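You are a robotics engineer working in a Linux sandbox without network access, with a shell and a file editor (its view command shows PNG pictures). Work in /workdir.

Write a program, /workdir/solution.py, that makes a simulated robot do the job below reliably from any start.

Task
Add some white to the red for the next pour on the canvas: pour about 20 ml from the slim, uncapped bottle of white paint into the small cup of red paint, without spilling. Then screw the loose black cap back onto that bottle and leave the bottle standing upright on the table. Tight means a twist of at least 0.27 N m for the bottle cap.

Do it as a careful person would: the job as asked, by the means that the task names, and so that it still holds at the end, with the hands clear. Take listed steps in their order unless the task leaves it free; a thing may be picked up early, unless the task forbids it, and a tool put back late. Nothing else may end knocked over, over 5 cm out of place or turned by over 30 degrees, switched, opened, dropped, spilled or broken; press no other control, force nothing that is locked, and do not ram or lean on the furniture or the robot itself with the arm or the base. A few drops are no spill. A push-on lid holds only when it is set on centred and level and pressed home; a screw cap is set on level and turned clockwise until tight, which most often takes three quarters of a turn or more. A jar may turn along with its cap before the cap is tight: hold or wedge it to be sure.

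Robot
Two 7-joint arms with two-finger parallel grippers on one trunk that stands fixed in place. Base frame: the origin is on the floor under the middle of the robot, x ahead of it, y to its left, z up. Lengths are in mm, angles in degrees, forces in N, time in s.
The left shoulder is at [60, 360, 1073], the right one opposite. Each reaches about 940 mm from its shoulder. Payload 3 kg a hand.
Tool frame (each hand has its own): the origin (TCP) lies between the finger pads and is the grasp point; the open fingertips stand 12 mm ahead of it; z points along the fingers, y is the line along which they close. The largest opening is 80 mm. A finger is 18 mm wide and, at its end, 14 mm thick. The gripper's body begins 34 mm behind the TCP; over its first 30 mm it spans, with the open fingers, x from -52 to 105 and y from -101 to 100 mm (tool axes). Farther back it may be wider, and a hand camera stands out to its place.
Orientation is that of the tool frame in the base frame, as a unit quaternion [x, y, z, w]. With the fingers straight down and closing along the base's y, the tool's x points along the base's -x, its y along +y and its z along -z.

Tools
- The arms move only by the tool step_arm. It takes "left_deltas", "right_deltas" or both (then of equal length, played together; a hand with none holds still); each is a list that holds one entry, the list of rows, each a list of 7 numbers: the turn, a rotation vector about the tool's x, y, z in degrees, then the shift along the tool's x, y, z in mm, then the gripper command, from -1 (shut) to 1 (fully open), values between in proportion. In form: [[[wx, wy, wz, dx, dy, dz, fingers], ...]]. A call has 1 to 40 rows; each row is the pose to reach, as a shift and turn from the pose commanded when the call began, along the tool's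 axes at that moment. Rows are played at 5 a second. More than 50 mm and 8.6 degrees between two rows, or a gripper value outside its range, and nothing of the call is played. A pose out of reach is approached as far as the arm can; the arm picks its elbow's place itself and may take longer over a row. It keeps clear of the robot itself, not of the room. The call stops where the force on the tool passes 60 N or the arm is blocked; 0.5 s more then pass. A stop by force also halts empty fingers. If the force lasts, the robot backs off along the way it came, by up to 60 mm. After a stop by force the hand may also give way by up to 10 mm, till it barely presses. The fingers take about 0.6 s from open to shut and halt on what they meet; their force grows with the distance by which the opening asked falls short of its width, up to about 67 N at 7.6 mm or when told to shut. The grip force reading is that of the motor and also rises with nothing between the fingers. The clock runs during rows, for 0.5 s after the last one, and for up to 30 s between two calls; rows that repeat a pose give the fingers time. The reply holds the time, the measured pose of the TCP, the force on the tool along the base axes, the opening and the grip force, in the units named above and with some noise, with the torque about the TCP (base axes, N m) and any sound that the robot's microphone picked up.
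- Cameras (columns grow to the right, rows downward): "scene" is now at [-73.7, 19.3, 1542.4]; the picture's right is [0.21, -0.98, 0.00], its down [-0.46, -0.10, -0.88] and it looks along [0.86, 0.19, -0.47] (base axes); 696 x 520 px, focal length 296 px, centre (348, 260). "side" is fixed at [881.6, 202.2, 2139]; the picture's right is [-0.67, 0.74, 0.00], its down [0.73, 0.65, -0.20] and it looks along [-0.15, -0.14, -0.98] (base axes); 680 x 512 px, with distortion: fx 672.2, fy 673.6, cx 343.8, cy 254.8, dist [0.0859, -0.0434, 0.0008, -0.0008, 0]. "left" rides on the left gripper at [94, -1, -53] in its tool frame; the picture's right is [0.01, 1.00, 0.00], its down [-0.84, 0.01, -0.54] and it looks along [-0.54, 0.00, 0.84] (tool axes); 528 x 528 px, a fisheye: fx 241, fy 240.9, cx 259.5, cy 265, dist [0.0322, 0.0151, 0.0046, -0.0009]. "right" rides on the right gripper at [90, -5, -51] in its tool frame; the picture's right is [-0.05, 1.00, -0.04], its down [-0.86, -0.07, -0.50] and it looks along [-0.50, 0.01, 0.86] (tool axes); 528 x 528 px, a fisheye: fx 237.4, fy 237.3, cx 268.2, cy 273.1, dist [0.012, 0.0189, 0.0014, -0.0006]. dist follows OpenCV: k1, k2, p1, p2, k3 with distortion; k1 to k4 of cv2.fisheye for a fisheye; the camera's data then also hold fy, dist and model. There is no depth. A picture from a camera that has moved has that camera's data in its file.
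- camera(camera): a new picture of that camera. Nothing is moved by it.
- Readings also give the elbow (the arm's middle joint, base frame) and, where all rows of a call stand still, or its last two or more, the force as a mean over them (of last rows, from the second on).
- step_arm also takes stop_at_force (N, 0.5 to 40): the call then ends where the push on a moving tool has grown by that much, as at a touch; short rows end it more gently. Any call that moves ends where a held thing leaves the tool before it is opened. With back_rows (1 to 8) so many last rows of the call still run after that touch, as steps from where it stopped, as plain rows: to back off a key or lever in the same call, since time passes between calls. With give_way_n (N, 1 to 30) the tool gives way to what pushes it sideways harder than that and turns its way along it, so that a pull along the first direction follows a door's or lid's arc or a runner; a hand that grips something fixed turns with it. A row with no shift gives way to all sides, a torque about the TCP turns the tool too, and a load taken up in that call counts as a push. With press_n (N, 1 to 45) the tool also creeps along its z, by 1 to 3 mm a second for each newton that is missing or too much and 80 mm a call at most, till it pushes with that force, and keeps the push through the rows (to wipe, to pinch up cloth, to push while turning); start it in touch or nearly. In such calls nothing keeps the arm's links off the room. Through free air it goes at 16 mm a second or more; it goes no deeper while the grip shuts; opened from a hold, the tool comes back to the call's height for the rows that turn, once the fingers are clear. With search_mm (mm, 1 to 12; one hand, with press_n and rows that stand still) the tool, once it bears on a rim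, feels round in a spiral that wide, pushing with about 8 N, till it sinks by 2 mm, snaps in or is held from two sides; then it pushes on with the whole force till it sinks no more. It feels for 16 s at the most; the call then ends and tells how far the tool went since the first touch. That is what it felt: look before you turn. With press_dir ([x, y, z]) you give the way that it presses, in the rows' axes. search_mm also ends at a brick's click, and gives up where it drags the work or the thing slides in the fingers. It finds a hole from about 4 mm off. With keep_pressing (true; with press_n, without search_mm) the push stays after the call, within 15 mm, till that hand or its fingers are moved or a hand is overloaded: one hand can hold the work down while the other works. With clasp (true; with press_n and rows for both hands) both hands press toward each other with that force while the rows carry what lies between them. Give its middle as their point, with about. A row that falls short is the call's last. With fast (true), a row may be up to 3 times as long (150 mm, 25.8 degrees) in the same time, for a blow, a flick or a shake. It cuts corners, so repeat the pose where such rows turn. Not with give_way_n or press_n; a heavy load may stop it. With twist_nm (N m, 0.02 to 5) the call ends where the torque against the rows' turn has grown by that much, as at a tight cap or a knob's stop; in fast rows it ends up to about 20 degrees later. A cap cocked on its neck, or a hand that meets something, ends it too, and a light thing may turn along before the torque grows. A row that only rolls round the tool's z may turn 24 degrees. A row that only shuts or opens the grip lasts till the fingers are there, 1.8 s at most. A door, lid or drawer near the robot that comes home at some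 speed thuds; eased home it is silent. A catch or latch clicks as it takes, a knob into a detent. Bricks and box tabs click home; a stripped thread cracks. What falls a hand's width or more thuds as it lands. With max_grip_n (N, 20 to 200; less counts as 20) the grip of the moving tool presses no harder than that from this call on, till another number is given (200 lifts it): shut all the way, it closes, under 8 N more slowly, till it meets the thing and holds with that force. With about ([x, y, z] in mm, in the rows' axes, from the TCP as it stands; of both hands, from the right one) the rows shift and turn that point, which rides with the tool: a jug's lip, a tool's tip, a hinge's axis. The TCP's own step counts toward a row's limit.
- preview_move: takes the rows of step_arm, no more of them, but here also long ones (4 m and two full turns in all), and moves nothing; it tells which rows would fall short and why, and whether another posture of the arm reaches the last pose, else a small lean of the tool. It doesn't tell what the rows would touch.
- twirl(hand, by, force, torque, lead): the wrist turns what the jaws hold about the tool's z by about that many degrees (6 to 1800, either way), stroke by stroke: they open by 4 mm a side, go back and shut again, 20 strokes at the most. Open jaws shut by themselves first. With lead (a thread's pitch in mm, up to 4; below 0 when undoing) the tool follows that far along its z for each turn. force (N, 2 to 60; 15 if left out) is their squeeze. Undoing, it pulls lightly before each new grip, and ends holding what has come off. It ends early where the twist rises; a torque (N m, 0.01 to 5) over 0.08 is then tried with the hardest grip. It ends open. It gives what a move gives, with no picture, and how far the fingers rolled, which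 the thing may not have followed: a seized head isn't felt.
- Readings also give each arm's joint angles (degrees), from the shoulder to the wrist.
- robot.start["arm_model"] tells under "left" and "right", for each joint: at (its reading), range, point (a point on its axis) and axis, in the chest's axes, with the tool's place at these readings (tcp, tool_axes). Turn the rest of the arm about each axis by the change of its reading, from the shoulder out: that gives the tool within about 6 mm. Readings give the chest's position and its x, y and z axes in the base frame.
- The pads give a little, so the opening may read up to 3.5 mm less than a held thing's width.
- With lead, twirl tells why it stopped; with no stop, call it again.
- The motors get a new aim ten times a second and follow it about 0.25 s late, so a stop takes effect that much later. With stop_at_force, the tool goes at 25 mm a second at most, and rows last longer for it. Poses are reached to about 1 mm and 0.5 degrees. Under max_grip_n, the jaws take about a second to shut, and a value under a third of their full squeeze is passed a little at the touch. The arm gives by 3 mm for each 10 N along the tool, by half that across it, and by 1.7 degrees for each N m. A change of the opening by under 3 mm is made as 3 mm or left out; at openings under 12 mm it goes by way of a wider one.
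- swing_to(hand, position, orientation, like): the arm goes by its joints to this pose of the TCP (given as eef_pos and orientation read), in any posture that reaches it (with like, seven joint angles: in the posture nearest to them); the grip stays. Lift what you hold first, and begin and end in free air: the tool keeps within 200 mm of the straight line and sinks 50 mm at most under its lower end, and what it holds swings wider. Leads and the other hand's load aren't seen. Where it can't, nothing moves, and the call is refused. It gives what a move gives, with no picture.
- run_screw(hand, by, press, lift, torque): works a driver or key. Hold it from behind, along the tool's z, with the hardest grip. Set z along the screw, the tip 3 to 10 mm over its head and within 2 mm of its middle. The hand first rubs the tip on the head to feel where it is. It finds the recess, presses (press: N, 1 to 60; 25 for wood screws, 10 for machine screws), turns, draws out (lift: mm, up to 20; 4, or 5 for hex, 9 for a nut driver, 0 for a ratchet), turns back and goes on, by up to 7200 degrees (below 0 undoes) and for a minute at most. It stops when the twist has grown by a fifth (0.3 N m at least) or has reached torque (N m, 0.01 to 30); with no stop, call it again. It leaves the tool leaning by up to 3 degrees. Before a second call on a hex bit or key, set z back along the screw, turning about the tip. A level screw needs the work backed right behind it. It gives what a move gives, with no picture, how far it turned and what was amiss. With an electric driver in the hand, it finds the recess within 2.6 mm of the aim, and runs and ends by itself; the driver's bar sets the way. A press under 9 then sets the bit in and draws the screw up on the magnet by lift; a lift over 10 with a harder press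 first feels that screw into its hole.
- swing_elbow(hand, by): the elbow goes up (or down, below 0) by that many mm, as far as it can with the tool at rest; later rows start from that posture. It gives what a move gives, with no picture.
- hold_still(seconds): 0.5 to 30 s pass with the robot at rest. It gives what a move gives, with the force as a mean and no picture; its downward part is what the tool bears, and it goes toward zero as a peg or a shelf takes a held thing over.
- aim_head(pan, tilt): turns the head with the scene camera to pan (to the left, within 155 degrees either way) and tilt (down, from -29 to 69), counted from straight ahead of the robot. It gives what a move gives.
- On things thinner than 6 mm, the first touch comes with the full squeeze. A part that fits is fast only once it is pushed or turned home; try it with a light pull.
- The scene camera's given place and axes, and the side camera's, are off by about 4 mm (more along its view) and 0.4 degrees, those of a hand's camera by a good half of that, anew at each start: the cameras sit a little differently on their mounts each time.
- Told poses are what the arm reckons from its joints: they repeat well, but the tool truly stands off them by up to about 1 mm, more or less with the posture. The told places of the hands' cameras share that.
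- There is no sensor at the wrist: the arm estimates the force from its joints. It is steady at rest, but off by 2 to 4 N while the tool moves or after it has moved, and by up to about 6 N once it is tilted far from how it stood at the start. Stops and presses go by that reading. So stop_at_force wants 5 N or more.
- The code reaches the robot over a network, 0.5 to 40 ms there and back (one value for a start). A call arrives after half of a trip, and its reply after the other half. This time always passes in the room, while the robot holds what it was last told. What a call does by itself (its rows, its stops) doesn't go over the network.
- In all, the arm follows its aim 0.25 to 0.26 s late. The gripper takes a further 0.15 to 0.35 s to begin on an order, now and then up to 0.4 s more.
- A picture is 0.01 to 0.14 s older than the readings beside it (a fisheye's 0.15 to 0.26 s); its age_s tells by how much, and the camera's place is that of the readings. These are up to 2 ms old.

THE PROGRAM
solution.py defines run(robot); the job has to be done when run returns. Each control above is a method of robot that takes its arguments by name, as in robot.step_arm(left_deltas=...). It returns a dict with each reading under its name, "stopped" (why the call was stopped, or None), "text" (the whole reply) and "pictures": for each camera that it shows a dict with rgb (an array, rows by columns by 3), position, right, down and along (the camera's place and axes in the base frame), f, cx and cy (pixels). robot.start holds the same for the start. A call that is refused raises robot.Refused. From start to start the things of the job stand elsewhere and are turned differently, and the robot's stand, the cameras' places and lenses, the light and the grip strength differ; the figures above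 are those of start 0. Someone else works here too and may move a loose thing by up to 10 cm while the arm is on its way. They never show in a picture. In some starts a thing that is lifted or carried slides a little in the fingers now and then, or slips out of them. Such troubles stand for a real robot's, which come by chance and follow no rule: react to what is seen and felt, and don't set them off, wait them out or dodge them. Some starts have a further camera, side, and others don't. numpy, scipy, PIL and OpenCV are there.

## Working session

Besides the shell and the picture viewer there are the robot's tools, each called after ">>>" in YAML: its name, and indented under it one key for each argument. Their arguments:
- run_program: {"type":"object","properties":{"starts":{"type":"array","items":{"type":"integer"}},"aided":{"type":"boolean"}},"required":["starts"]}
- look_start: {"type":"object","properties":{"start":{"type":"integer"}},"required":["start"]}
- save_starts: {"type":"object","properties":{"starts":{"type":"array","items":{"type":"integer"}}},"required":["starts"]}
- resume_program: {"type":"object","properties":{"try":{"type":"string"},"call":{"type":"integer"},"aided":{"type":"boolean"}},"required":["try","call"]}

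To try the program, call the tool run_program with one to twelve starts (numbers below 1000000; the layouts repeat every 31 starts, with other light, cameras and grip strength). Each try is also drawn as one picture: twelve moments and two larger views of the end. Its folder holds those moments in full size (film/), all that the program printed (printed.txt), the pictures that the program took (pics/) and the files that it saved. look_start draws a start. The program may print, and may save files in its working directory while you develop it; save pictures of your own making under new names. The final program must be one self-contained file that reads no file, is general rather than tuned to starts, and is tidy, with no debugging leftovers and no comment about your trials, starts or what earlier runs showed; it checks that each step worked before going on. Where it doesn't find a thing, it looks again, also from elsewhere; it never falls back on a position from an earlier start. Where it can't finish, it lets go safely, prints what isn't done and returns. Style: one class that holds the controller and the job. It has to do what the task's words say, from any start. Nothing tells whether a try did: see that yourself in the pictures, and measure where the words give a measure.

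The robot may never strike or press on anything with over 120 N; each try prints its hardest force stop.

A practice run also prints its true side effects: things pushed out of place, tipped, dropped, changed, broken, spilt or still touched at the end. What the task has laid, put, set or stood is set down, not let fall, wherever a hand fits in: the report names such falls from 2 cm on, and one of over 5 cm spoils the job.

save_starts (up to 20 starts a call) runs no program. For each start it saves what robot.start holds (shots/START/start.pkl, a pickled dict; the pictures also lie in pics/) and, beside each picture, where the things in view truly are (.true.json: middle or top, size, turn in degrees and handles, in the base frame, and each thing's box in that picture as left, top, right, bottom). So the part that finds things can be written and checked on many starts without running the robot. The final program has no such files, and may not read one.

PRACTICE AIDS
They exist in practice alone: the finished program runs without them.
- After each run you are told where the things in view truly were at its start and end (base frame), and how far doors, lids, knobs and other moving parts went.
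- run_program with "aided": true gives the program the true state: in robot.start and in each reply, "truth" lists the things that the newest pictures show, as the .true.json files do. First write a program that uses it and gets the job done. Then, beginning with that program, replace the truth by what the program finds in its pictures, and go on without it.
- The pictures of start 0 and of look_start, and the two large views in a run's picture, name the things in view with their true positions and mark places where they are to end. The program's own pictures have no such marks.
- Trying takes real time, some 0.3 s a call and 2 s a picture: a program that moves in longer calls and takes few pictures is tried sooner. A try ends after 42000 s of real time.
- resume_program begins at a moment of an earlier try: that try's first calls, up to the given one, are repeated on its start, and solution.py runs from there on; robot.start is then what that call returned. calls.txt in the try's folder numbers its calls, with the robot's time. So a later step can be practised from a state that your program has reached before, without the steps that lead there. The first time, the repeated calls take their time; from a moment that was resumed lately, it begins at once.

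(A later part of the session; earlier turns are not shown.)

```bash
cd /workdir && wc -l src/*.py dev/*.py && cat src/a_base.py src/b_const.py src/c_geom.py src/d_arm.py
```

```text
   15 src/a_base.py
   28 src/b_const.py
  137 src/c_geom.py
   73 src/d_arm.py
  228 src/e_see.py
  270 src/m_job.py
  108 src/n_look.py
  119 src/o_bottle.py
   87 src/p_pour.py
  164 src/q_cap.py
  104 dev/collect.py
    3 dev/nopour.py
   59 dev/trace.py
   12 dev/x1.py
   30 dev/x2.py
    7 dev/x3.py
    9 dev/x4.py
 1453 total
"""Pour about 20 ml of white paint into the cup of red paint, then screw the cap onto the bottle.

Lengths are in mm, angles in degrees and volumes in ml. Places are in the base frame unless they
are said to be in a tool frame.
"""
from types import SimpleNamespace

import cv2
import numpy as np
from scipy import ndimage
from scipy.optimize import least_squares
from scipy.spatial.transform import Rotation

UP = np.array([0.0, 0.0, 1.0])
HANDS = ("left", "right")

# The robot
PAD_CORNER = (7.15, 9.35, -3.45)  # the seam between pad and finger: tool x, depth behind the pad's face, tool z
FINGER_AHEAD = 12.0
STRAIGHT_ELBOW = 28.0
HAND_BALLS = np.array(
    [(x, side * y, z, radius) for side in (-1, 1) for x, y, z, radius in
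     [(0, 47, 2, 12), (0, 55, -14, 13), (0, 64, -27, 14), (0, 83, -54, 24), (0, 75, -78, 30), (0, 42, -64, 32),
      (45, 45, -120, 26)]]
    + [(0, 0, -64, 32), (-35, 0, -58, 21), (95, 0, -62, 25), (60, 0, -85, 20), (0, 0, -120, 48),
       (0, 0, -165, 50), (0, 0, -215, 55)], float)

# The things, at their usual size
TABLE_HEIGHT, TABLE_THICKNESS = 800.0, 35.0
BOTTLE_RADIUS, BOTTLE_HEIGHT, LABEL_TOP, NECK_RADIUS = 26.7, 152.0, 92.0, 11.5
CUP_RADIUS, CUP_FOOT_RADIUS, CUP_HEIGHT = 35.0, 25.5, 52.5
MENISCUS = 2.5  # how far above its level the paint's edge shows on the cup's wall
CAP_RADIUS, CAP_HEIGHT = 14.8, 15.4
CAP_SEATED, CAP_HOME = 10.0, 12.9  # how far the cap's rim lies under the mouth: set on, and screwed down

# The job
DOSE = 20.0
TIGHT = 0.45  # N m, well over the 0.27 that are asked for
GRIP_HEIGHT, GRIP_PITCH, GRIP_OPENING = 59.0, 4.0, 40.0
USUAL_MOUTH = (BOTTLE_HEIGHT - GRIP_HEIGHT) * UP
STAND_OFF, CARRY_HEIGHT, OVERHEAD = 90.0, 80.0, 210.0
LOOK_TILT, FIRST_TILT, LAST_TILT = 60.0, 84.0, 112.0
STROKE = 70.0


# ---------------------------------------------------------------- geometry

def turn(axis, degrees):
    """The matrix of a turn about an axis."""
    axis = np.asarray(axis, float)
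    return Rotation.from_rotvec(axis / np.linalg.norm(axis) * np.radians(degrees)).as_matrix()


def heading(degrees):
    """The level unit vector (or vectors) at this azimuth."""
    a = np.radians(degrees)
    return np.stack([np.cos(a), np.sin(a), np.zeros_like(a)], -1)


def azimuth(vector):
    return np.degrees(np.arctan2(vector[..., 1], vector[..., 0]))


def unit(vector):
    return vector / np.maximum(np.linalg.norm(vector, axis=-1, keepdims=True), 1e-9)


def apart(a, b):
    """The level distance between two places."""
    return np.linalg.norm((np.asarray(a) - np.asarray(b))[..., :2], axis=-1)


def spokes(count):
    return heading(np.arange(count) * 360.0 / count)


def grid(xs, ys, zs):
    return np.stack(np.meshgrid(xs, ys, zs, indexing="ij"), -1).astype(float)


# ---------------------------------------------------------------- pictures

def make_view(picture):
    """A picture with its camera's data, and the image planes that the searches work on."""
    u, _, vt = np.linalg.svd(np.array([picture["right"], picture["down"], picture["along"]], float))
    rgb = np.asarray(picture["rgb"], np.float32)
    fisheye = picture.get("model") == "fisheye"
    return SimpleNamespace(
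        rgb=rgb, grey=rgb.mean(2), place=np.array(picture["position"], float), axes=u @ vt,
        focal=np.array([picture["f"], picture.get("fy", picture["f"])]),
        centre=np.array([picture["cx"], picture["cy"]]) - 0.5,
        lens=np.array(picture["dist"], float) if fisheye else None,
        valid=np.ones(rgb.shape[:2], np.float32))


def seen_from(view, origin, axes):
    """The view with its camera's data in another frame."""
    return SimpleNamespace(**{**vars(view), "place": axes.T @ (view.place - origin), "axes": view.axes @ axes})


def project(view, points):
    """The pixels (column, row) at which the view shows the points."""
    local = (points - view.place) @ view.axes.T
    if view.lens is None:
        flat = local[..., :2] / np.maximum(local[..., 2:], 1e-3)
    else:
        off_axis = np.maximum(np.hypot(local[..., 0], local[..., 1]), 1e-9)
        angle = np.arctan2(off_axis, local[..., 2])
        square, k = np.minimum(angle, 1.6) ** 2, view.lens
        bent = angle * (1 + square * (k[0] + square * (k[1] + square * (k[2] + square * k[3]))))
        flat = local[..., :2] * (bent / off_axis)[..., None]
    return flat * view.focal + view.centre


def read(image, pixels):
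    """The values of an image plane at these pixels; zero outside the picture."""
    return ndimage.map_coordinates(image, [pixels[..., 1], pixels[..., 0]], order=1)


def fit_edges(sights, outline, guess, reaches, stiffness=0.0):
    """Fit a model to the places where an image falls off most steeply.

    sights is a list of (view, image). outline(view, parameters) gives points on the model's edges,
    the edges' directions there, and directions toward their dim side. Each round looks as many
    pixels to either side as its entry of reaches says. Returns the parameters, the share of edge
    points that agree with them, and the median contrast at those.
    """
    guess = np.array(guess, float)
    best = guess
    for reach in reaches:
        steps = np.arange(-reach - 1.5, reach + 1.6, 0.25)
        found = []
        for view, image in sights:
            points, along, outward = outline(view, best)
            pixels = project(view, points)
            normal = unit(project(view, points + 0.1 * along) - pixels)[:, ::-1] * [1, -1]
            normal *= np.sign(((project(view, points + 0.1 * outward) - pixels) * normal).sum(1))[:, None]
            lines = pixels[:, None] + normal[:, None] * steps[:, None]
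            fall = -4 * ndimage.gaussian_filter1d(read(image, lines), 3, axis=1, order=1)[:, 6:-6]
            shift = steps[6:-6][fall.argmax(1)]
            usable = (read(view.valid, lines).min(1) > 0.99) & (np.abs(shift) < reach) & (fall.max(1) > 0)
            found.append((view, pixels + normal * shift[:, None], normal, usable, fall.max(1)))
        usable = np.concatenate([f[3] for f in found])
        if usable.sum() < 8:
            return best, 0.0, 0.0

        def misfit(parameters):
            errors = [((project(view, outline(view, parameters)[0]) - aim) * normal).sum(1)[use]
                      for view, aim, normal, use, _ in found]
            return np.concatenate(errors + [(parameters - guess) * stiffness])

        fit = least_squares(misfit, best, loss="cauchy", f_scale=max(0.4, reach / 6))
        best = fit.x
    agree = np.abs(fit.fun[:usable.sum()]) < 0.9
    contrast = np.concatenate([f[4] for f in found])[usable][agree]
    return best, agree.sum() / len(usable), float(np.median(contrast)) if agree.any() else 0.0


def camera_offset(view, gap):
    """How far a hand camera stands from its told place, judged by the seams behind the finger pads.

    The view is given in the tool frame. Returns None where the seams aren't seen.
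    """
    x, depth, z = PAD_CORNER
    run = np.linspace(1.5, 14, 12)[:, None]
    points, along, inward = [], [], []
    for side in (-1, 1):
        for direction in ([0, 0, 1.0], [-1.0, 0, 0]):
            points.append([x, side * (gap / 2 + depth), z] + run * direction)
            along.append(0 * run + direction)
            inward.append(0 * run + [0, -side, 0])
    points, along, inward = (np.concatenate(part) for part in (points, along, inward))
    image = np.log(cv2.GaussianBlur(view.grey, (0, 0), 0.8) + 20)
    span = np.arange(-12, 12.1, 1.0)
    offsets = grid(span, span, span).reshape(-1, 1, 3)
    step = (read(image, project(view, points - 1.2 * inward - offsets))
            - read(image, project(view, points + 1.2 * inward - offsets)))
    start = offsets[np.minimum(step, 0.5).sum(1).argmax(), 0]
    offset, share, _ = fit_edges([(view, view.grey)], lambda _, d: (points - d, along, inward), start, (3, 2))
    return offset if share > 0.7 else None


# ---------------------------------------------------------------- arms

def level_tool(yaw):
    """Tool axes with the fingers all but level, pointing at this azimuth, and the camera on top."""
    return turn(UP, yaw) @ turn([0, 1, 0], GRIP_PITCH) @ np.array([[0.0, 0, 1], [0, -1, 0], [1, 0, 0]])


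def down_tool(yaw, lean=0.0):
    """Tool axes with the fingers down and the camera facing this azimuth; lean tips the fingers that way."""
    return turn(UP, yaw) @ turn([0, 1, 0], -lean) @ np.diag([-1.0, 1.0, -1.0])


def make_arm(start, hand):
    model, chest = start["arm_model"][hand], np.array(start["chest position"])
    to_base = np.array(start["chest axes"])
    return SimpleNamespace(
        at=np.array(model["at"]), limits=np.array(model["range"]), mirror=1 if hand == "left" else -1,
        points=np.array(model["point"]) @ to_base + chest, axes=unit(np.array(model["axis"]) @ to_base),
        tcp=np.array(model["tcp"]) @ to_base + chest, tool=(np.array(model["tool_axes"]) @ to_base).T)


def arm_frames(arm, joints):
    """For each row of joint angles: the tool's place and axes, and the joints' points and axes."""
    count = len(joints)
    rotation, shift = np.tile(np.eye(3), (count, 1, 1)), np.zeros((count, 3))
    points, axes = [], []
    for point, axis, change in zip(arm.points, arm.axes, np.radians(joints - arm.at).T):
        points.append(rotation @ point + shift)
        axes.append(rotation @ axis)
        rotation = rotation @ Rotation.from_rotvec(change[:, None] * axis).as_matrix()
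        shift = points[-1] - rotation @ point
    return rotation @ arm.tcp + shift, rotation @ arm.tool, np.stack(points, 1), np.stack(axes, 1)


def arm_reach(arm, joints, places, tools, rounds=14):
    """Bring each posture to its pose by small joint steps.

    Returns the postures and their slack: the degrees left to the nearest joint limit or to a
    stretched elbow, below zero where the pose isn't reached.
    """
    low, high = arm.limits.T.copy()
    low[3] = STRAIGHT_ELBOW
    for _ in range(rounds):
        tcp, tool, points, axes = arm_frames(arm, joints)
        twist = Rotation.from_matrix(tools @ tool.transpose(0, 2, 1)).as_rotvec()
        error = np.concatenate([(places - tcp) / 300, twist], 1)
        rates = np.concatenate([np.cross(axes, tcp[:, None] - points) / 300, axes], 2)
        step = rates @ np.linalg.solve(rates.transpose(0, 2, 1) @ rates + 1e-3 * np.eye(6), error[..., None])
        step = np.degrees(step[..., 0])
        joints = np.clip(joints + step / np.maximum(1, np.abs(step).max(1, keepdims=True) / 20), low, high)
    slack = np.minimum(joints - low, high - joints).min(1)
    return joints, np.where(np.abs(error).max(1) < 0.005, slack, -99.0)


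def arm_balls(arm, joints):
    """For each posture, balls (x, y, z, radius) that fill out the open hand, the wrist and the forearm."""
    tcp, tool, points, axes = arm_frames(arm, joints)
    wrist, elbow, across = points[:, 5], points[:, 3], -arm.mirror * axes[:, 5]
    links = [wrist, wrist + 80 * across, wrist + 80 * across + 0.25 * (elbow - wrist), (wrist + elbow) / 2, elbow]
    centres = np.concatenate([tcp[:, None] + HAND_BALLS[:, :3] @ tool.transpose(0, 2, 1), np.stack(links, 1)], 1)
    radii = np.concatenate([HAND_BALLS[:, 3], [58, 52, 50, 70, 75]])
    return np.concatenate([centres, np.broadcast_to(radii[:, None], (*centres.shape[:2], 1))], 2)


def room_left(balls, posts):
    """For each set of balls, the least distance to any upright cylinder (x, y, top, radius)."""
    posts = np.array(posts, float).reshape(-1, 4)
    beside = apart(balls[:, :, None], posts) - posts[:, 3]
    above = balls[:, :, None, 2] - posts[:, 2]
    distance = np.hypot(np.maximum(beside, 0), np.maximum(above, 0)) + np.minimum(np.maximum(beside, above), 0)
    return (distance - balls[:, :, None, 3]).min((1, 2), initial=999.0)
```

```bash
cd /workdir && cat src/e_see.py
```

```text
def clear_sight(view, gap):
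    """The part of a hand camera's picture that the hand itself leaves free. The view is in the tool frame."""
    rows, columns = view.grey.shape
    off_centre = np.hypot(np.arange(columns) - view.centre[0], np.arange(rows)[:, None] - view.centre[1])
    mask = (off_centre < np.percentile(off_centre[view.grey > 30], 99.9) - 3).astype(np.float32)
    edge = project(view, grid([20], np.linspace(-110, 110, 23), [-35]).reshape(-1, 3))
    shapes = [np.vstack([edge, [columns + 50, 2 * rows], [-50, 2 * rows]])]
    for side in (-1, 1):
        corners = [(x, side * (gap / 2 + y), z) for x in (-10, 10) for y, z in [(-2, 13), (14, 13), (34, -36), (8, -36)]]
        shapes.append(cv2.convexHull(project(view, np.array(corners, float)).astype(np.float32)))
    for shape in shapes:
        cv2.fillPoly(mask, [np.round(shape).astype(np.int32)], 0)
    return mask


def colour_cast(view):
    """The colour that this camera gives the table's black top, scaled to a mean of one."""
    pixels = project(view, grid(np.arange(730, 870, 8), np.arange(-240, 420, 8), [TABLE_HEIGHT]))
    pixels = pixels[read(view.valid, pixels) > 0.99]
    return np.array([np.median(read(view.rgb[..., c], pixels) / (read(view.grey, pixels) + 0.01)) for c in range(3)])


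def add_planes(view, cast):
    """Take the colour cast out, and work out how white and how red each pixel is."""
    view.rgb = view.rgb / cast.astype(np.float32)
    red, green, blue = cv2.split(cv2.GaussianBlur(view.rgb, (0, 0), 0.7))
    view.white = np.minimum(np.minimum(red, green), blue)
    view.red = red - 1.15 * green


# ---------------------------------------------------------------- finding things

def silhouette(view, foot, radii, heights, counts):
    """The outline of an upright cone for fit_edges: counts gives the points on its foot, each side and its top."""
    foot = np.asarray(foot, float)[..., None, :]
    toward = view.place - foot
    flare = (radii[1] - radii[0]) / (heights[1] - heights[0])
    width = radii[0] + flare * (toward[..., 2] - heights[0])
    half = np.degrees(np.arccos(np.clip(width / np.maximum(apart(view.place, foot), 1), -1, 1)))
    low, side, top = ((np.arange(n) + 0.5) / max(n, 1) for n in counts)
    angle = np.concatenate([half * (2 * low - 1), half + 0 * side, -half + 0 * side, half + (360 - 2 * half) * top], -1)
    rise = np.concatenate([0 * low, side, side, 1 + 0 * top])[:, None]
    outward = heading(azimuth(toward) + angle)
    points = foot + np.interp(rise, [0, 1], radii) * outward + np.interp(rise, [0, 1], heights) * UP
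    return points, np.where((rise > 0) & (rise < 1), UP + flare * outward, np.cross(UP, outward)), outward


def ring(centre, radius, count=72):
    """A level circle for fit_edges."""
    outward = spokes(count)
    return centre + radius * outward, np.cross(UP, outward), outward


def cup_outline(view, foot, scale=1.0):
    return silhouette(view, foot, (CUP_FOOT_RADIUS * scale, CUP_RADIUS * scale), (0, CUP_HEIGHT * scale), (6, 4, 14))


def bottle_outline(view, foot, scale=1.0):
    return silhouette(view, foot, (BOTTLE_RADIUS * scale,) * 2, (2, 0.8 * LABEL_TOP * scale), (12, 8, 0))


def likely_feet(sights, full_step, outline, feet, count):
    """The feet, well apart from each other, at which an outline stands out best in the images."""
    feet = feet.reshape(-1, 3)
    total, weight = np.zeros(len(feet)), np.zeros(len(feet))
    for view, image in sights:
        points, _, outward = outline(view, feet)
        inside, outside = project(view, points - 5 * outward), project(view, points + 5 * outward)
        seen = read(view.valid, (inside + outside) / 2)
        total += (seen * np.clip((read(image, inside) - read(image, outside)) / full_step, 0, 1)).sum(1)
        weight += (0.3 + 0.7 * seen).sum(1)
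    scores, found = total / weight, []
    for _ in range(count):
        found.append((feet[scores.argmax()], scores.max()))
        scores = np.where(apart(feet, found[-1][0]) < 30, 0, scores)
    return found


def find_standing(sights, full_step, outline, feet, tries=3):
    """The foot of the thing with this outline, and how sure that is (0 to 1)."""
    fits = [(fit_edges(sights, outline, foot, (4, 2), stiffness=np.array([0, 0, 0.3 if len(sights) > 1 else 30])), score)
            for foot, score in likely_feet(sights, full_step, outline, feet, tries)]
    return max(((foot, share * score) for (foot, share, _), score in fits), key=lambda fit: fit[1])


def front_edge(views, table):
    """A point on the table's front edge and the level direction from there onto the table."""
    starts = grid(np.arange(520, 780, 2.0), [50], [table - TABLE_THICKNESS]).reshape(-1, 1, 1, 3)
    inward = heading(np.arange(-25, 25.1, 0.5))[:, None]
    lines = starts + np.cross(UP, inward) * np.arange(-300, 351, 25)[:, None]
    step = 0
    for view in views:
        image = np.log(cv2.GaussianBlur(view.rgb.max(2), (0, 0), 1.0) + 10)
        floor, face = (read(image, project(view, lines + side * 7 * inward)) for side in (-1, 1))
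        step = step + np.percentile(floor - face, 30, axis=-1)
    start, direction = np.unravel_index(step.argmax(), step.shape)
    return starts[start, 0, 0], inward[direction, 0]


def unlike_table(views, places):
    """Which places look lighter than the black table, and which look coloured, in every view that shows them."""
    light = coloured = covered = True
    for view in views:
        pixels = project(view, places)
        rgb = np.stack([read(cv2.blur(view.rgb[..., c], (3, 3)), pixels) for c in range(3)], -1)
        hidden = read(view.valid, pixels) < 0.5
        dark, bright = np.percentile(rgb.max(-1)[~hidden], [25, 95])
        light = rgb.max(-1) > 0.7 * dark + 0.3 * bright
        vivid = np.ptp(rgb, axis=-1) > 0.4 * rgb.max(-1) + 5
        covered, coloured = covered & (light | vivid | hidden), coloured & (vivid | hidden)
    return covered, coloured


def find_disc(view, middle, span):
    """The middle of the cap's top where it shows best within span of a place, and how well it shows (0 to 1)."""
    steps = np.arange(-span - 20, span + 21.0)
    places = middle + grid(steps, steps, [0])[:, :, 0]
    pixels = project(view, places)
    image = np.log(cv2.GaussianBlur(read(view.grey, pixels), (0, 0), 1.0) + 10)
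    dark = (read(view.valid, pixels) > 0.5) & (image < np.median(image) + 1.0)
    down, across = np.gradient(image - 0.7 * cv2.GaussianBlur(image, (0, 0), 2.5))
    slope = across + 1j * down
    strength = np.abs(slope) / np.hypot(np.abs(slope), 0.02)
    around = np.arange(-20, 21) + 1j * np.arange(-20, 21)[:, None]
    rim, core = np.exp(-0.5 * (np.abs(around) - CAP_RADIUS) ** 2), np.abs(around) < CAP_RADIUS - 3.3
    match = -0.5 * cv2.filter2D(strength, -1, core / core.sum())
    for power, share in ((1, 0.2), (2, 0.5), (4, 0.3)):
        field = strength * np.exp(1j * power * np.angle(slope))
        kernel = share * rim / rim.sum() * np.exp(1j * power * np.angle(-around))
        match += cv2.filter2D(field.real, -1, kernel.real) + cv2.filter2D(field.imag, -1, kernel.imag)
    scores = (match * (cv2.blur(dark.astype(float), (33, 33)) > 0.85))[20:-20, 20:-20]
    return places[20:-20, 20:-20].reshape(-1, 3)[scores.argmax()], scores.max()


# ---------------------------------------------------------------- things at close range

def wire_model(arcs, side):
    """Points and directions along level arcs and along an upright line and its mirror image.

    An arc is (radius, height, first angle, last angle, count); side is (x, y, lowest z, highest z, count).
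    """
    points, along = [], []
    for radius, height, first, last, count in arcs:
        outward = heading(np.linspace(first, last, count))
        points.append(radius * outward + height * UP)
        along.append(np.sign(last - first) * np.cross(UP, outward))
    for sign in (1, -1):
        points.append(grid([side[0]], [sign * side[1]], np.linspace(*side[2:])).reshape(-1, 3))
        along.append(0 * points[-1] + sign * UP)
    return np.concatenate(points), np.concatenate(along)


def bottle_wires():
    """The edges of the collar, the neck and the label in a level hand's axes, from the bottle's mouth."""
    return wire_model([(14.2, -18.2, 110, 250, 14), (10.9, -16.5, 125, 235, 8), (11.3, -18.3, -60, 60, 10),
                       (11.5, -16.0, -65, 65, 10), (11.5, -0.8, 120, 240, 8), (26.4, -56.5, 0, 348, 30)],
                      (-2.6, 11.5, -13, -1.5, 10))


def cap_wires(eye, bare):
    """The cap's outline, clockwise, from the middle of its rim.

    eye is the camera's height over the rim; no finger hides the cap's sides up to the height bare.
    """
    top = (115, 245) if eye < CAP_HEIGHT else (95, -95)
    rim = (245, 115) if eye > 0 else (-95, 95)
    return wire_model([(14.0, CAP_HEIGHT, *top, 14), (14.4, 0, *rim, 14)], (-4.6, 14.3, 1, bare, 8))


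def match_wires(view, wires, start, stages, dark_inside=False):
    """The pose (x, y, z, turn about y) at which the wires lie best on edges, and how well they do (0 to 1).

    Each stage tries a grid round the best pose so far: it gives the spans, then the steps.
    """
    power, faint = (1, 0.06) if dark_inside else (2, 0.012)
    down, across = np.gradient(np.log(cv2.GaussianBlur(view.grey, (0, 0), 1.2) + 20))
    slope = across + 1j * down
    field = view.valid * np.abs(slope) / np.hypot(np.abs(slope), faint) * np.exp(1j * power * np.angle(slope))
    best = np.array(start, float)
    for spans, steps in stages:
        offsets = [step * np.arange(-(span // step), span // step + 1) for span, step in zip(spans, steps)]
        places, results = best[:3] + grid(*offsets[:3]).reshape(-1, 1, 3), []
        for lean in best[3] + offsets[3]:
            points, along = (part @ turn([0, 1, 0], lean).T for part in wires)
            pixels = project(view, places + points)
            normal = (unit(project(view, places + points + 0.1 * along) - pixels) @ [-1j, 1]) ** power
            scores = (read(field.real, pixels) * normal.real + read(field.imag, pixels) * normal.imag).mean(1)
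            results.append((scores.max(), *places[scores.argmax(), 0], lean))
        score, best = max(results)[0], np.array(max(results)[1:])
    return best, score


def fit_rim(view, guess, reaches):
    """The middle of the cup's rim, and the share of the rim that is seen."""
    rim, share, contrast = fit_edges([(view, view.red)], lambda _, middle: ring(middle, CUP_RADIUS + 0.6), guess,
                                     reaches, stiffness=np.array([0, 0, 0.5]))
    return rim, share if contrast > 4 else 0.0


def paint_depth(view, rim):
    """How far below the cup's rim the smooth wall meets the paint; None where that isn't seen."""
    depths = np.arange(4, 40, 0.2)
    pixels = project(view, rim - depths[:, None, None] * UP + cup_inner_radius(depths)[:, None, None] * spokes(120))
    lengths = np.linalg.norm(pixels[0] - pixels[-1], axis=1)
    facing = (lengths > 0.6 * lengths.max()) & (read(view.valid, pixels[depths < 30]).min(0) > 0.99)
    if facing.sum() < 12:
        return None
    wall = np.log(np.stack([read(view.rgb[..., c], pixels) for c in range(3)], -1) + 25)
    slope = ndimage.gaussian_filter(wall, (3, 1, 0), order=(1, 0, 0), mode=("nearest", "wrap", "nearest"))
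    change = np.linalg.norm(slope, axis=-1)[:, facing]
    profile = (change / np.hypot(change, 0.016)).mean(1)
    profile = profile[:profile.argmax() + 1]
    if np.ptp(profile) < 0.25:
        return None
    half = (profile.min() + profile.max()) / 2
    edge = profile.argmin() + np.argmax(profile[profile.argmin():] > half)
    return float(np.interp(half, profile[edge - 1:edge + 1], depths[edge - 1:edge + 1]))


def cup_inner_radius(depth):
    return CUP_RADIUS - 1.7 - 0.166 * depth


def volume_between(low, high):
    """What the cup holds between two depths under its rim."""
    return np.pi * cup_inner_radius((low + high) / 2 + MENISCUS) ** 2 * (low - high) / 1000
```

```bash
cd /workdir && cat src/m_job.py src/n_look.py
```

```text
# ---------------------------------------------------------------- the job

class PaintJob:
    """The controller and the job. A step that can't be done raises RuntimeError."""

    def __init__(self, robot):
        self.robot = robot
        self.state = dict(robot.start)
        self.arms = {hand: make_arm(robot.start, hand) for hand in HANDS}
        self.aim = {hand: self.pose(hand) for hand in HANDS}
        self.opening = {hand: 80.0 for hand in HANDS}
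        self.camera_offsets, self.colour_casts = {}, {}

        self.table = None  # the height of its top
        self.bottle = self.cup = self.cap = None  # the middles of their feet, where they last stood
        self.clutter = []  # upright cylinders (x, y, top, radius)
        self.covered_spots = self.free_spots = None
        self.doubted = []  # places at which a closer look didn't show the bottle

        self.holder = None  # the hand that holds the bottle
        self.wrist_side = self.grip_yaw = None
        self.mouth, self.lean = USUAL_MOUTH, 0.0  # the held bottle's place and forward lean in the hand's frame
        self.lifted = False
        self.first_depth = None  # of the paint under the cup's rim
        self.poured = 0.0
        self.flow_tilt = FIRST_TILT
        self.cap_on = False

    # ------------------------------------------------------------ moving

    def call(self, control, **arguments):
        reply = getattr(self.robot, control)(**arguments)
        self.state.update(reply)
        return reply

    def pose(self, hand):
        return (np.array(self.state[hand + "_eef_pos"]),
                Rotation.from_quat(self.state[hand + "_orientation"]).as_matrix())

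    def hand_frame(self, hand):
        """The TCP, and axes that point ahead, to the left and up while the hand holds the bottle upright."""
        place, tool = self.pose(hand)
        return place, tool @ level_tool(0).T

    def joints(self, hand):
        return np.array(self.state[hand + "_joint angles"])

    def gap(self, hand):
        return self.state[hand + "_finger_gap"]

    def off_aim(self, hand, pose):
        """How far the hand stands from a pose, in mm and in degrees."""
        place, tool = self.pose(hand)
        return np.linalg.norm(place - pose[0]), np.degrees(Rotation.from_matrix(tool.T @ pose[1]).magnitude())

    def play(self, hand, poses, **options):
        """Go through the poses, a row each. Returns why the motion stopped early, or None."""
        for first in range(0, len(poses), 40):
            chunk = poses[first:first + 40]
            origin, axes = self.aim[hand]
            rows = [[*np.degrees(Rotation.from_matrix(axes.T @ tool).as_rotvec()).tolist(),
                     *(axes.T @ (place - origin)).tolist(), float(self.opening[hand]) / 40 - 1]
                    for place, tool in chunk]
            stopped = self.call("step_arm", **{hand + "_deltas": [rows]}, **options)["stopped"]
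            shift, angle = self.off_aim(hand, chunk[-1])
            self.aim[hand] = self.pose(hand) if stopped or shift > 2.5 or angle > 1.2 else chunk[-1]
            if stopped:
                return stopped
        return None

    def line(self, hand, place, tool, step, swing):
        origin, axes = self.aim[hand]
        twist = Rotation.from_matrix(axes.T @ (axes if tool is None else tool)).as_rotvec()
        count = int(max(np.linalg.norm(place - origin) / step, np.degrees(np.linalg.norm(twist)) / swing)) + 1
        shares = np.convolve(np.ones(count), np.ones(min(count, 3))).cumsum()
        return [(origin + s * (place - origin), axes @ Rotation.from_rotvec(s * twist).as_matrix())
                for s in shares / shares[-1]]

    def follow(self, hand, poses):
        """Play poses that lead through free air."""
        stopped = self.play(hand, poses)
        shift, angle = self.off_aim(hand, poses[-1])
        if stopped or shift > 8 or angle > 3:
            raise RuntimeError(f"the {hand} hand didn't get where it was sent ({stopped or 'out of reach'})")

    def move(self, hand, place, tool=None, step=35.0, swing=6.0):
        self.follow(hand, self.line(hand, place, tool, step, swing))

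    def shift(self, hand, by, step=35.0):
        self.move(hand, self.aim[hand][0] + by, step=step)

    def settle(self, hand, place, tool):
        """Go to a pose, and take out what the arm misses it by."""
        self.move(hand, place, tool, step=15)
        for _ in range(3):
            if self.off_aim(hand, (place, tool))[0] < 0.6:
                break
            self.play(hand, [(self.aim[hand][0] + 0.8 * (place - self.pose(hand)[0]), tool)])

    def touch_down(self, hand, depth):
        """Lower the hand till it meets something, by this much at most. Returns whether it did."""
        place, tool = self.aim[hand]
        steps = np.linspace(0, depth, int(depth / 2) + 2)[1:]
        return self.play(hand, [(place - s * UP, tool) for s in steps], stop_at_force=6) is not None

    def swing(self, hand, place, tool, posture):
        reply = self.call("swing_to", hand=hand, position=place.tolist(), like=posture.tolist(),
                          orientation=Rotation.from_matrix(tool).as_quat().tolist())
        self.aim[hand] = self.pose(hand)
        if reply["stopped"] or self.off_aim(hand, (place, tool))[0] > 10:
            raise RuntimeError(f"the {hand} arm didn't get where it was swung ({reply['stopped']})")

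    def fingers(self, hand, opening):
        self.opening[hand] = min(opening, 80.0)
        self.play(hand, [self.aim[hand]] * 2)

    def release(self, hand):
        """Open a little, by stages, so that nothing that clings to a pad is flung."""
        for opening in self.gap(hand) + np.array([4, 7.5, 11, 16]):
            self.fingers(hand, opening)

    def hover(self, hand, place, yaw=0.0):
        """Bring the empty hand to a place high over the table, fingers down."""
        arm, place, tool = self.arms[hand], np.array(place, float), down_tool(yaw)
        if self.aim[hand][1][2, 2] < -0.7:
            self.move(hand, place, tool, step=45, swing=8)
        else:
            posture, _ = arm_reach(arm, np.array([[0.0, 0, 0, 110, 0, 70, 0]]), place[None], tool[None])
            self.swing(hand, place, tool, posture[0])

    def rise(self, hand, height):
        """Go straight up, unless the hand is that high over the table already."""
        missing = self.table + height - self.aim[hand][0][2]
        if missing > 5:
            self.play(hand, self.line(hand, self.aim[hand][0] + missing * UP, None, 30, 6))

    def park(self, hand):
        self.hover(hand, [500, 420 * self.arms[hand].mirror, 1130])

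    # ------------------------------------------------------------ planning

    def posts(self, *names):
        """The named things and the clutter, as upright cylinders."""
        sizes = {"bottle": (BOTTLE_HEIGHT + 5, BOTTLE_RADIUS), "cup": (CUP_HEIGHT, CUP_RADIUS),
                 "cap": (CAP_HEIGHT, CAP_RADIUS)}
        return self.clutter + [(*getattr(self, name)[:2], self.table + sizes[name][0], sizes[name][1])
                               for name in names if getattr(self, name) is not None]

    def bearing(self, hand, place):
        return azimuth(place - self.arms[hand].points[0])

    def level_posture(self, hand, place, side):
        """A rough posture for level fingers; side tells which way the wrist is bent."""
        base = -self.arms[hand].mirror * self.bearing(hand, place)
        return np.array([base + 10 * side, 45, 0, 100, -125 * side, 60, -25 * side])

    def down_posture(self, hand, place, yaw):
        mirror, bearing = self.arms[hand].mirror, self.bearing(hand, place)
        return np.array([-mirror * bearing, 35, 0, 80, 0, 65, mirror * (yaw - bearing)])

    def rate(self, hand, postures, paths, posts):
        """For each path of poses: its least slack in the joints, its least room, and its first posture."""
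        arm, joints = self.arms[hand], np.array(postures, float)
        slack = room = np.full(len(paths), 999.0)
        first = None
        for poses in zip(*paths):
            joints, spare = arm_reach(arm, joints, np.array([p[0] for p in poses]), np.array([p[1] for p in poses]))
            first = joints if first is None else first
            balls = arm_balls(arm, joints)
            over_table = (balls[..., 2] - balls[..., 3]).min(1) - self.table
            slack = np.minimum(slack, spare)
            room = np.minimum(room, np.where(over_table < 0, over_table, room_left(balls, posts)))
        return slack, room, first

    @staticmethod
    def merit(slack, room):
        """Above zero for a path that can be taken; it rises with both margins till they are ample."""
        return np.minimum(np.minimum(1.5 * (slack - 7), room - 3), 25)

    def plan_grasp(self, hand, side):
        """The best way for level fingers to come at the bottle."""
        bends = np.arange(14.0, 92.0, 4.0)
        yaws = self.bearing(hand, self.bottle) + self.arms[hand].mirror * side * bends
        grip = self.bottle + GRIP_HEIGHT * UP
        paths = [[(grip - back * heading(yaw) + lift * UP, level_tool(yaw)) for back, lift in
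                  [(STAND_OFF, OVERHEAD), (STAND_OFF, 0), (60, 0), (30, 0), (0, 0), (0, CARRY_HEIGHT)]] for yaw in yaws]
        slack, room, first = self.rate(hand, [self.level_posture(hand, grip, side)] * len(paths), paths,
                                       self.posts("cup", "cap"))
        merit = self.merit(slack, room)
        best = np.argmax(merit - 0.05 * np.abs(bends - 36))
        return SimpleNamespace(merit=merit[best], hand=hand, side=side, yaw=yaws[best], posture=first[best])

    def pour_pose(self, plan, tilt, lift=0.0):
        """The tool's pose with the bottle tipped by tilt and its lip over the cup."""
        ahead = heading(plan.way)
        upright = turn(UP, plan.yaw) @ turn([0, 1, 0], -self.lean)
        frame = turn(np.cross(UP, ahead), tilt) @ upright
        lip = self.mouth + upright.T @ ahead * NECK_RADIUS
        over_rim = np.interp(tilt, [0, 45, 70, 85, 100], [190, 108, 58, 38, 33]) + plan.lift + lift
        short = np.interp(tilt, [0, LOOK_TILT], [80, 6])
        return self.cup + (CUP_HEIGHT + over_rim) * UP - short * ahead - frame @ lip, frame @ level_tool(0)

    def plan_pour(self, side):
        """The best way for the left hand to tip the bottle so that its own camera looks into the cup."""
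        bearing = self.bearing("left", self.cup)
        plans = [SimpleNamespace(yaw=bearing + side * bend, way=bearing + side * bend - slant, tilt=0.0,
                                 lift=max(0, slant - 70), cost=0.05 * abs(bend - 38) + 0.4 * (slant - 50))
                 for bend in range(18, 64, 5) for slant in (50, 56, 62, 70, 80)]
        paths = [[self.pour_pose(plan, tilt) for tilt in np.linspace(0, LAST_TILT, 9)] for plan in plans]
        slack, room, _ = self.rate("left", [self.level_posture("left", self.cup, side)] * len(paths), paths,
                                   self.posts("cup"))
        for plan, merit in zip(plans, self.merit(slack, room + 10)):
            plan.merit = merit
        return max(plans, key=lambda plan: (plan.merit > 0, plan.merit - plan.cost))

    def plan_stand(self, hand, side):
        """The best free spot for this hand to stand the bottle on, where the right hand can cap it."""
        cap, handy = np.zeros(3) if self.cap is None else self.cap, [730, -20, 0]
        spots = self.free_spots[(apart(self.free_spots, self.cup) > 95) & (apart(self.free_spots, cap) > 90)]
        if not len(spots):
            raise RuntimeError("there is no free spot on the table to stand the bottle on")
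        over = [[(spot + lift * UP, down_tool(0)) for lift in (OVERHEAD, BOTTLE_HEIGHT)] for spot in spots]
        slack, _, _ = self.rate("right", [self.down_posture("right", spot, 0) for spot in spots], over, [])
        worth = np.minimum(self.merit(slack, 999), 0.3 * (apart(spots, cap) - 100))
        plans = [SimpleNamespace(spot=spots[i], merit=worth[i], bend=bend,
                                 yaw=self.bearing(hand, spots[i]) + self.arms[hand].mirror * side * bend)
                 for i in np.argsort(apart(spots, handy) / 30 - worth)[:60] for bend in (25, 38, 52)]
        paths = [[(plan.spot + (GRIP_HEIGHT + lift) * UP - back * heading(plan.yaw), level_tool(plan.yaw))
                  for back, lift in [(0, CARRY_HEIGHT), (0, 0), (45, 0), (STAND_OFF, 0)]] for plan in plans]
        posts = self.posts("cup", "cap") + ([(*cap[:2], self.table + 400, 55)] if hand == "left" else [])
        slack, room, _ = self.rate(hand, [self.level_posture(hand, plan.spot, side) for plan in plans], paths, posts)
        for plan, merit in zip(plans, self.merit(slack, room - 10)):
            plan.merit = min(plan.merit, merit)
        return max(plans, key=lambda plan: plan.merit - 0.05 * abs(plan.bend - 38) - apart(plan.spot, handy) / 50)

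    def plan_hold(self):
        """The best grasp for the left hand, with all that it is to do with the bottle in mind."""
        plans = [self.plan_grasp("left", side) for side in (1, -1)]
        for plan in plans:
            plan.merit = min(plan.merit, self.plan_pour(plan.side).merit, self.plan_stand("left", plan.side).merit)
            if plan.merit > 3:
                return plan
        return max(plans, key=lambda plan: plan.merit)

    def over_cap(self, place):
        """Where the right hand begins its way down to a cap at this place."""
        return place + OVERHEAD * UP - 30 * heading(self.bearing("right", place))

    def plan_cap_grasp(self, place, options=None):
        """The best yaw and lean for the right hand to come down on a cap; it leans only where it must to reach."""
        bearing = self.bearing("right", place)
        options = options or ([(bearing + yaw, 0) for yaw in range(-90, 166, 15)]
                              + [(bearing + yaw, lean) for yaw in (-30, 0, 30) for lean in (10, 18)]
                              + [(bearing + yaw, -lean) for yaw in (-155, 155) for lean in (15, 25, 35)])
        posts = self.posts("bottle", "cup")
        if self.holder:
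            balls = arm_balls(self.arms["left"], self.joints("left")[None])[0, :-2]
            posts += [(x, y, z + radius, radius) for x, y, z, radius in balls]
        paths = [[(stop, down_tool(*option)) for stop in
                  (self.over_cap(place), place + 120 * UP, place + 60 * UP, place + CAP_HEIGHT * UP)] for option in options]
        slack, room, _ = self.rate("right", [self.down_posture("right", place, yaw) for yaw, _ in options], paths, posts)
        merit, costs = self.merit(slack, room + 5), []
        for yaw, lean in options:
            tips = place + 35 * heading(np.array([yaw - 90, yaw + 90]))[:, None]
            crowding = 25 - apart(tips, self.covered_spots).min(initial=25)
            costs.append(0.03 * abs(yaw - 45) + crowding + (18 + 0.3 * abs(lean) if lean else 0))
        best = np.argmax(np.where(merit > 0, merit - costs, merit - 100))
        return SimpleNamespace(merit=merit[best], yaw=options[best][0], lean=options[best][1])

    # ------------------------------------------------------------ looking

    def look(self, camera, wait=0.5):
        self.call("hold_still", seconds=wait)
        view = make_view(self.call("camera", camera=camera)["pictures"][camera])
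        if camera in HANDS:
            (place, tool), gap = self.pose(camera), self.gap(camera)
            if self.camera_offsets.get(camera) is None and gap > 78:
                self.camera_offsets[camera] = camera_offset(seen_from(view, place, tool), gap)
            if self.camera_offsets.get(camera) is not None:
                view.place = view.place + tool @ self.camera_offsets[camera]
            view.valid = clear_sight(seen_from(view, place, tool), gap)
        if camera not in self.colour_casts:
            self.colour_casts[camera] = colour_cast(view)
        add_planes(view, self.colour_casts[camera])
        return view

    def look_around(self, aside):
        """Views of the table's front from both hands and, last, from the head."""
        views = []
        for hand, places in (("left", [[600, 290, 1100]]), ("right", [[660, -40, 1080], [600, -230, 1080]])):
            for place in places:
                self.hover(hand, np.add(place, aside))
                views.append(self.look(hand))
            self.park(hand)
        self.call("aim_head", pan=4, tilt=40)
        return views + [self.look("scene")]

    def survey(self):
        """Find the cup, the bottle and the cap, and see what else is on the table."""
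        heights = TABLE_HEIGHT + np.array([-10, 0, 10]) if self.table is None else [self.table]
        feet = grid(np.arange(610, 1000, 6), np.arange(-350, 540, 6), heights).reshape(-1, 3)
        doubts = sum((apart(feet, place) < 40 for place in self.doubted), np.zeros(len(feet)))
        for aside in ([0, 0, 0], [-50, 90, -30], [60, -80, -30]):
            views = self.look_around(aside)
            cup, cup_score = find_standing([(view, view.red) for view in views], 15, cup_outline, feet)
            bottle, score = find_standing([(view, view.white) for view in views], 30, bottle_outline, feet[doubts < 2], 6)
            if cup_score > 0.4 and score > 0.3:
                break
        else:
            raise RuntimeError("the bottle isn't to be seen standing" if cup_score > 0.4 else "the cup isn't to be seen")
        if self.table is None:
            self.table = (cup[2] + bottle[2]) / 2
        self.cup, self.bottle = self.on_table(cup), self.on_table(bottle)
        self.map_table(views)
        if not self.cap_on:
            self.find_cap()
            self.park("right")

    def on_table(self, place):
        return np.array([place[0], place[1], self.table])

    def map_table(self, views):
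        """Note the other paint cups, the covered parts of the table, and the spots that are free."""
        cells = grid(np.arange(560, 1100, 5), np.arange(-420, 560, 5), [self.table])[:, :, 0]
        edge, inward = front_edge(views[:-1], self.table)
        inside = (cells - edge) @ inward
        others = (inside > 25) & (apart(cells, self.bottle) > 50) & (apart(cells, self.cup) > 60)
        covered = ndimage.binary_opening(unlike_table(views, cells)[0] & others)
        tall = ndimage.binary_opening(unlike_table(views, cells + 35 * UP)[1] & others, np.ones((7, 7)))
        free = (5 * ndimage.distance_transform_edt(~covered & ~tall) > 45) & (inside > 55)
        free &= (cells[..., 0] < 840) & (np.abs(cells[..., 1]) < 270)
        sparse = cells[::3, ::3]
        self.clutter = [(x, y, self.table + 95, 12) for x, y, _ in sparse[tall[::3, ::3]]]
        self.covered_spots = cells[covered]
        self.free_spots = np.vstack([sparse[free[::3, ::3]], self.bottle])

    def find_cap(self):
        """Look for the cap from above: first where it was, then all along the table's front."""
        areas = ([] if self.cap is None else [self.cap]) + [[800, -180], [780, -290], [800, -60], [740, 80], [900, -200]]
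        self.cap, best = None, 0.27
        for area in map(self.on_table, areas):
            bearing, shoulder = self.bearing("right", area), self.on_table(self.arms["right"].points[0])
            self.hover("right", shoulder + min(apart(area, shoulder) - 60, 670) * heading(bearing) + 250 * UP, bearing)
            top, score = find_disc(self.look("right"), area + CAP_HEIGHT * UP, 170)
            if score > best:
                self.cap, best = self.on_table(top), score
            if best > 0.38:
                break

    def sight_bottle(self, hand, least):
        """Check from the level hand that the bottle stands where it is thought to, and refine that place."""
        view, steps = self.look(hand), np.arange(-12, 13, 4)
        foot, score = find_standing([(view, view.white)], 30, bottle_outline, self.bottle + grid(steps, steps, [0]), 1)
        if score < least:
            self.doubted.append(self.bottle)
            raise RuntimeError("the bottle doesn't stand where it was seen")
        if score > 0.45:
            self.bottle = self.on_table(foot)

    def see_cap(self, view, rim, bare, span):
        """The middle of the cap's rim in the hand's frame, near the place given; None where it isn't seen."""
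        for stages in ([((6, span, 7, 0), (1.5, 0.5, 0.5, 1))], [((1.5, 0.5, 1, 0), (0.25, 0.25, 0.25, 1))]):
            pose, score = match_wires(view, cap_wires(view.place[2] - rim[2], bare), [*rim, 0], stages, dark_inside=True)
            rim = pose[:3]
        return rim if score > 0.5 else None

    def see_mouth(self, hand, spans, view=None):
        """The mouth and the lean of the bottle between the fingers, in the hand's frame; None where it isn't seen."""
        view = seen_from(view or self.look(hand), *self.hand_frame(hand))
        if self.cap_on:
            rim = self.see_cap(view, self.mouth - CAP_HOME * UP, 13, spans[1])
            return None if rim is None else (rim + CAP_HOME * UP, 0.0)
        pose, score = match_wires(view, bottle_wires(), [*self.mouth, self.lean],
                                  [((*spans, 0), (2, 0.7, 0.7, 1)), ((2, 0.5, 1, 10), (1, 0.5, 0.5, 2)),
                                   ((0.5, 0.25, 0.25, 1), (0.25, 0.25, 0.25, 0.5))])
        return (pose[:3], pose[3]) if score > 0.45 else None
```

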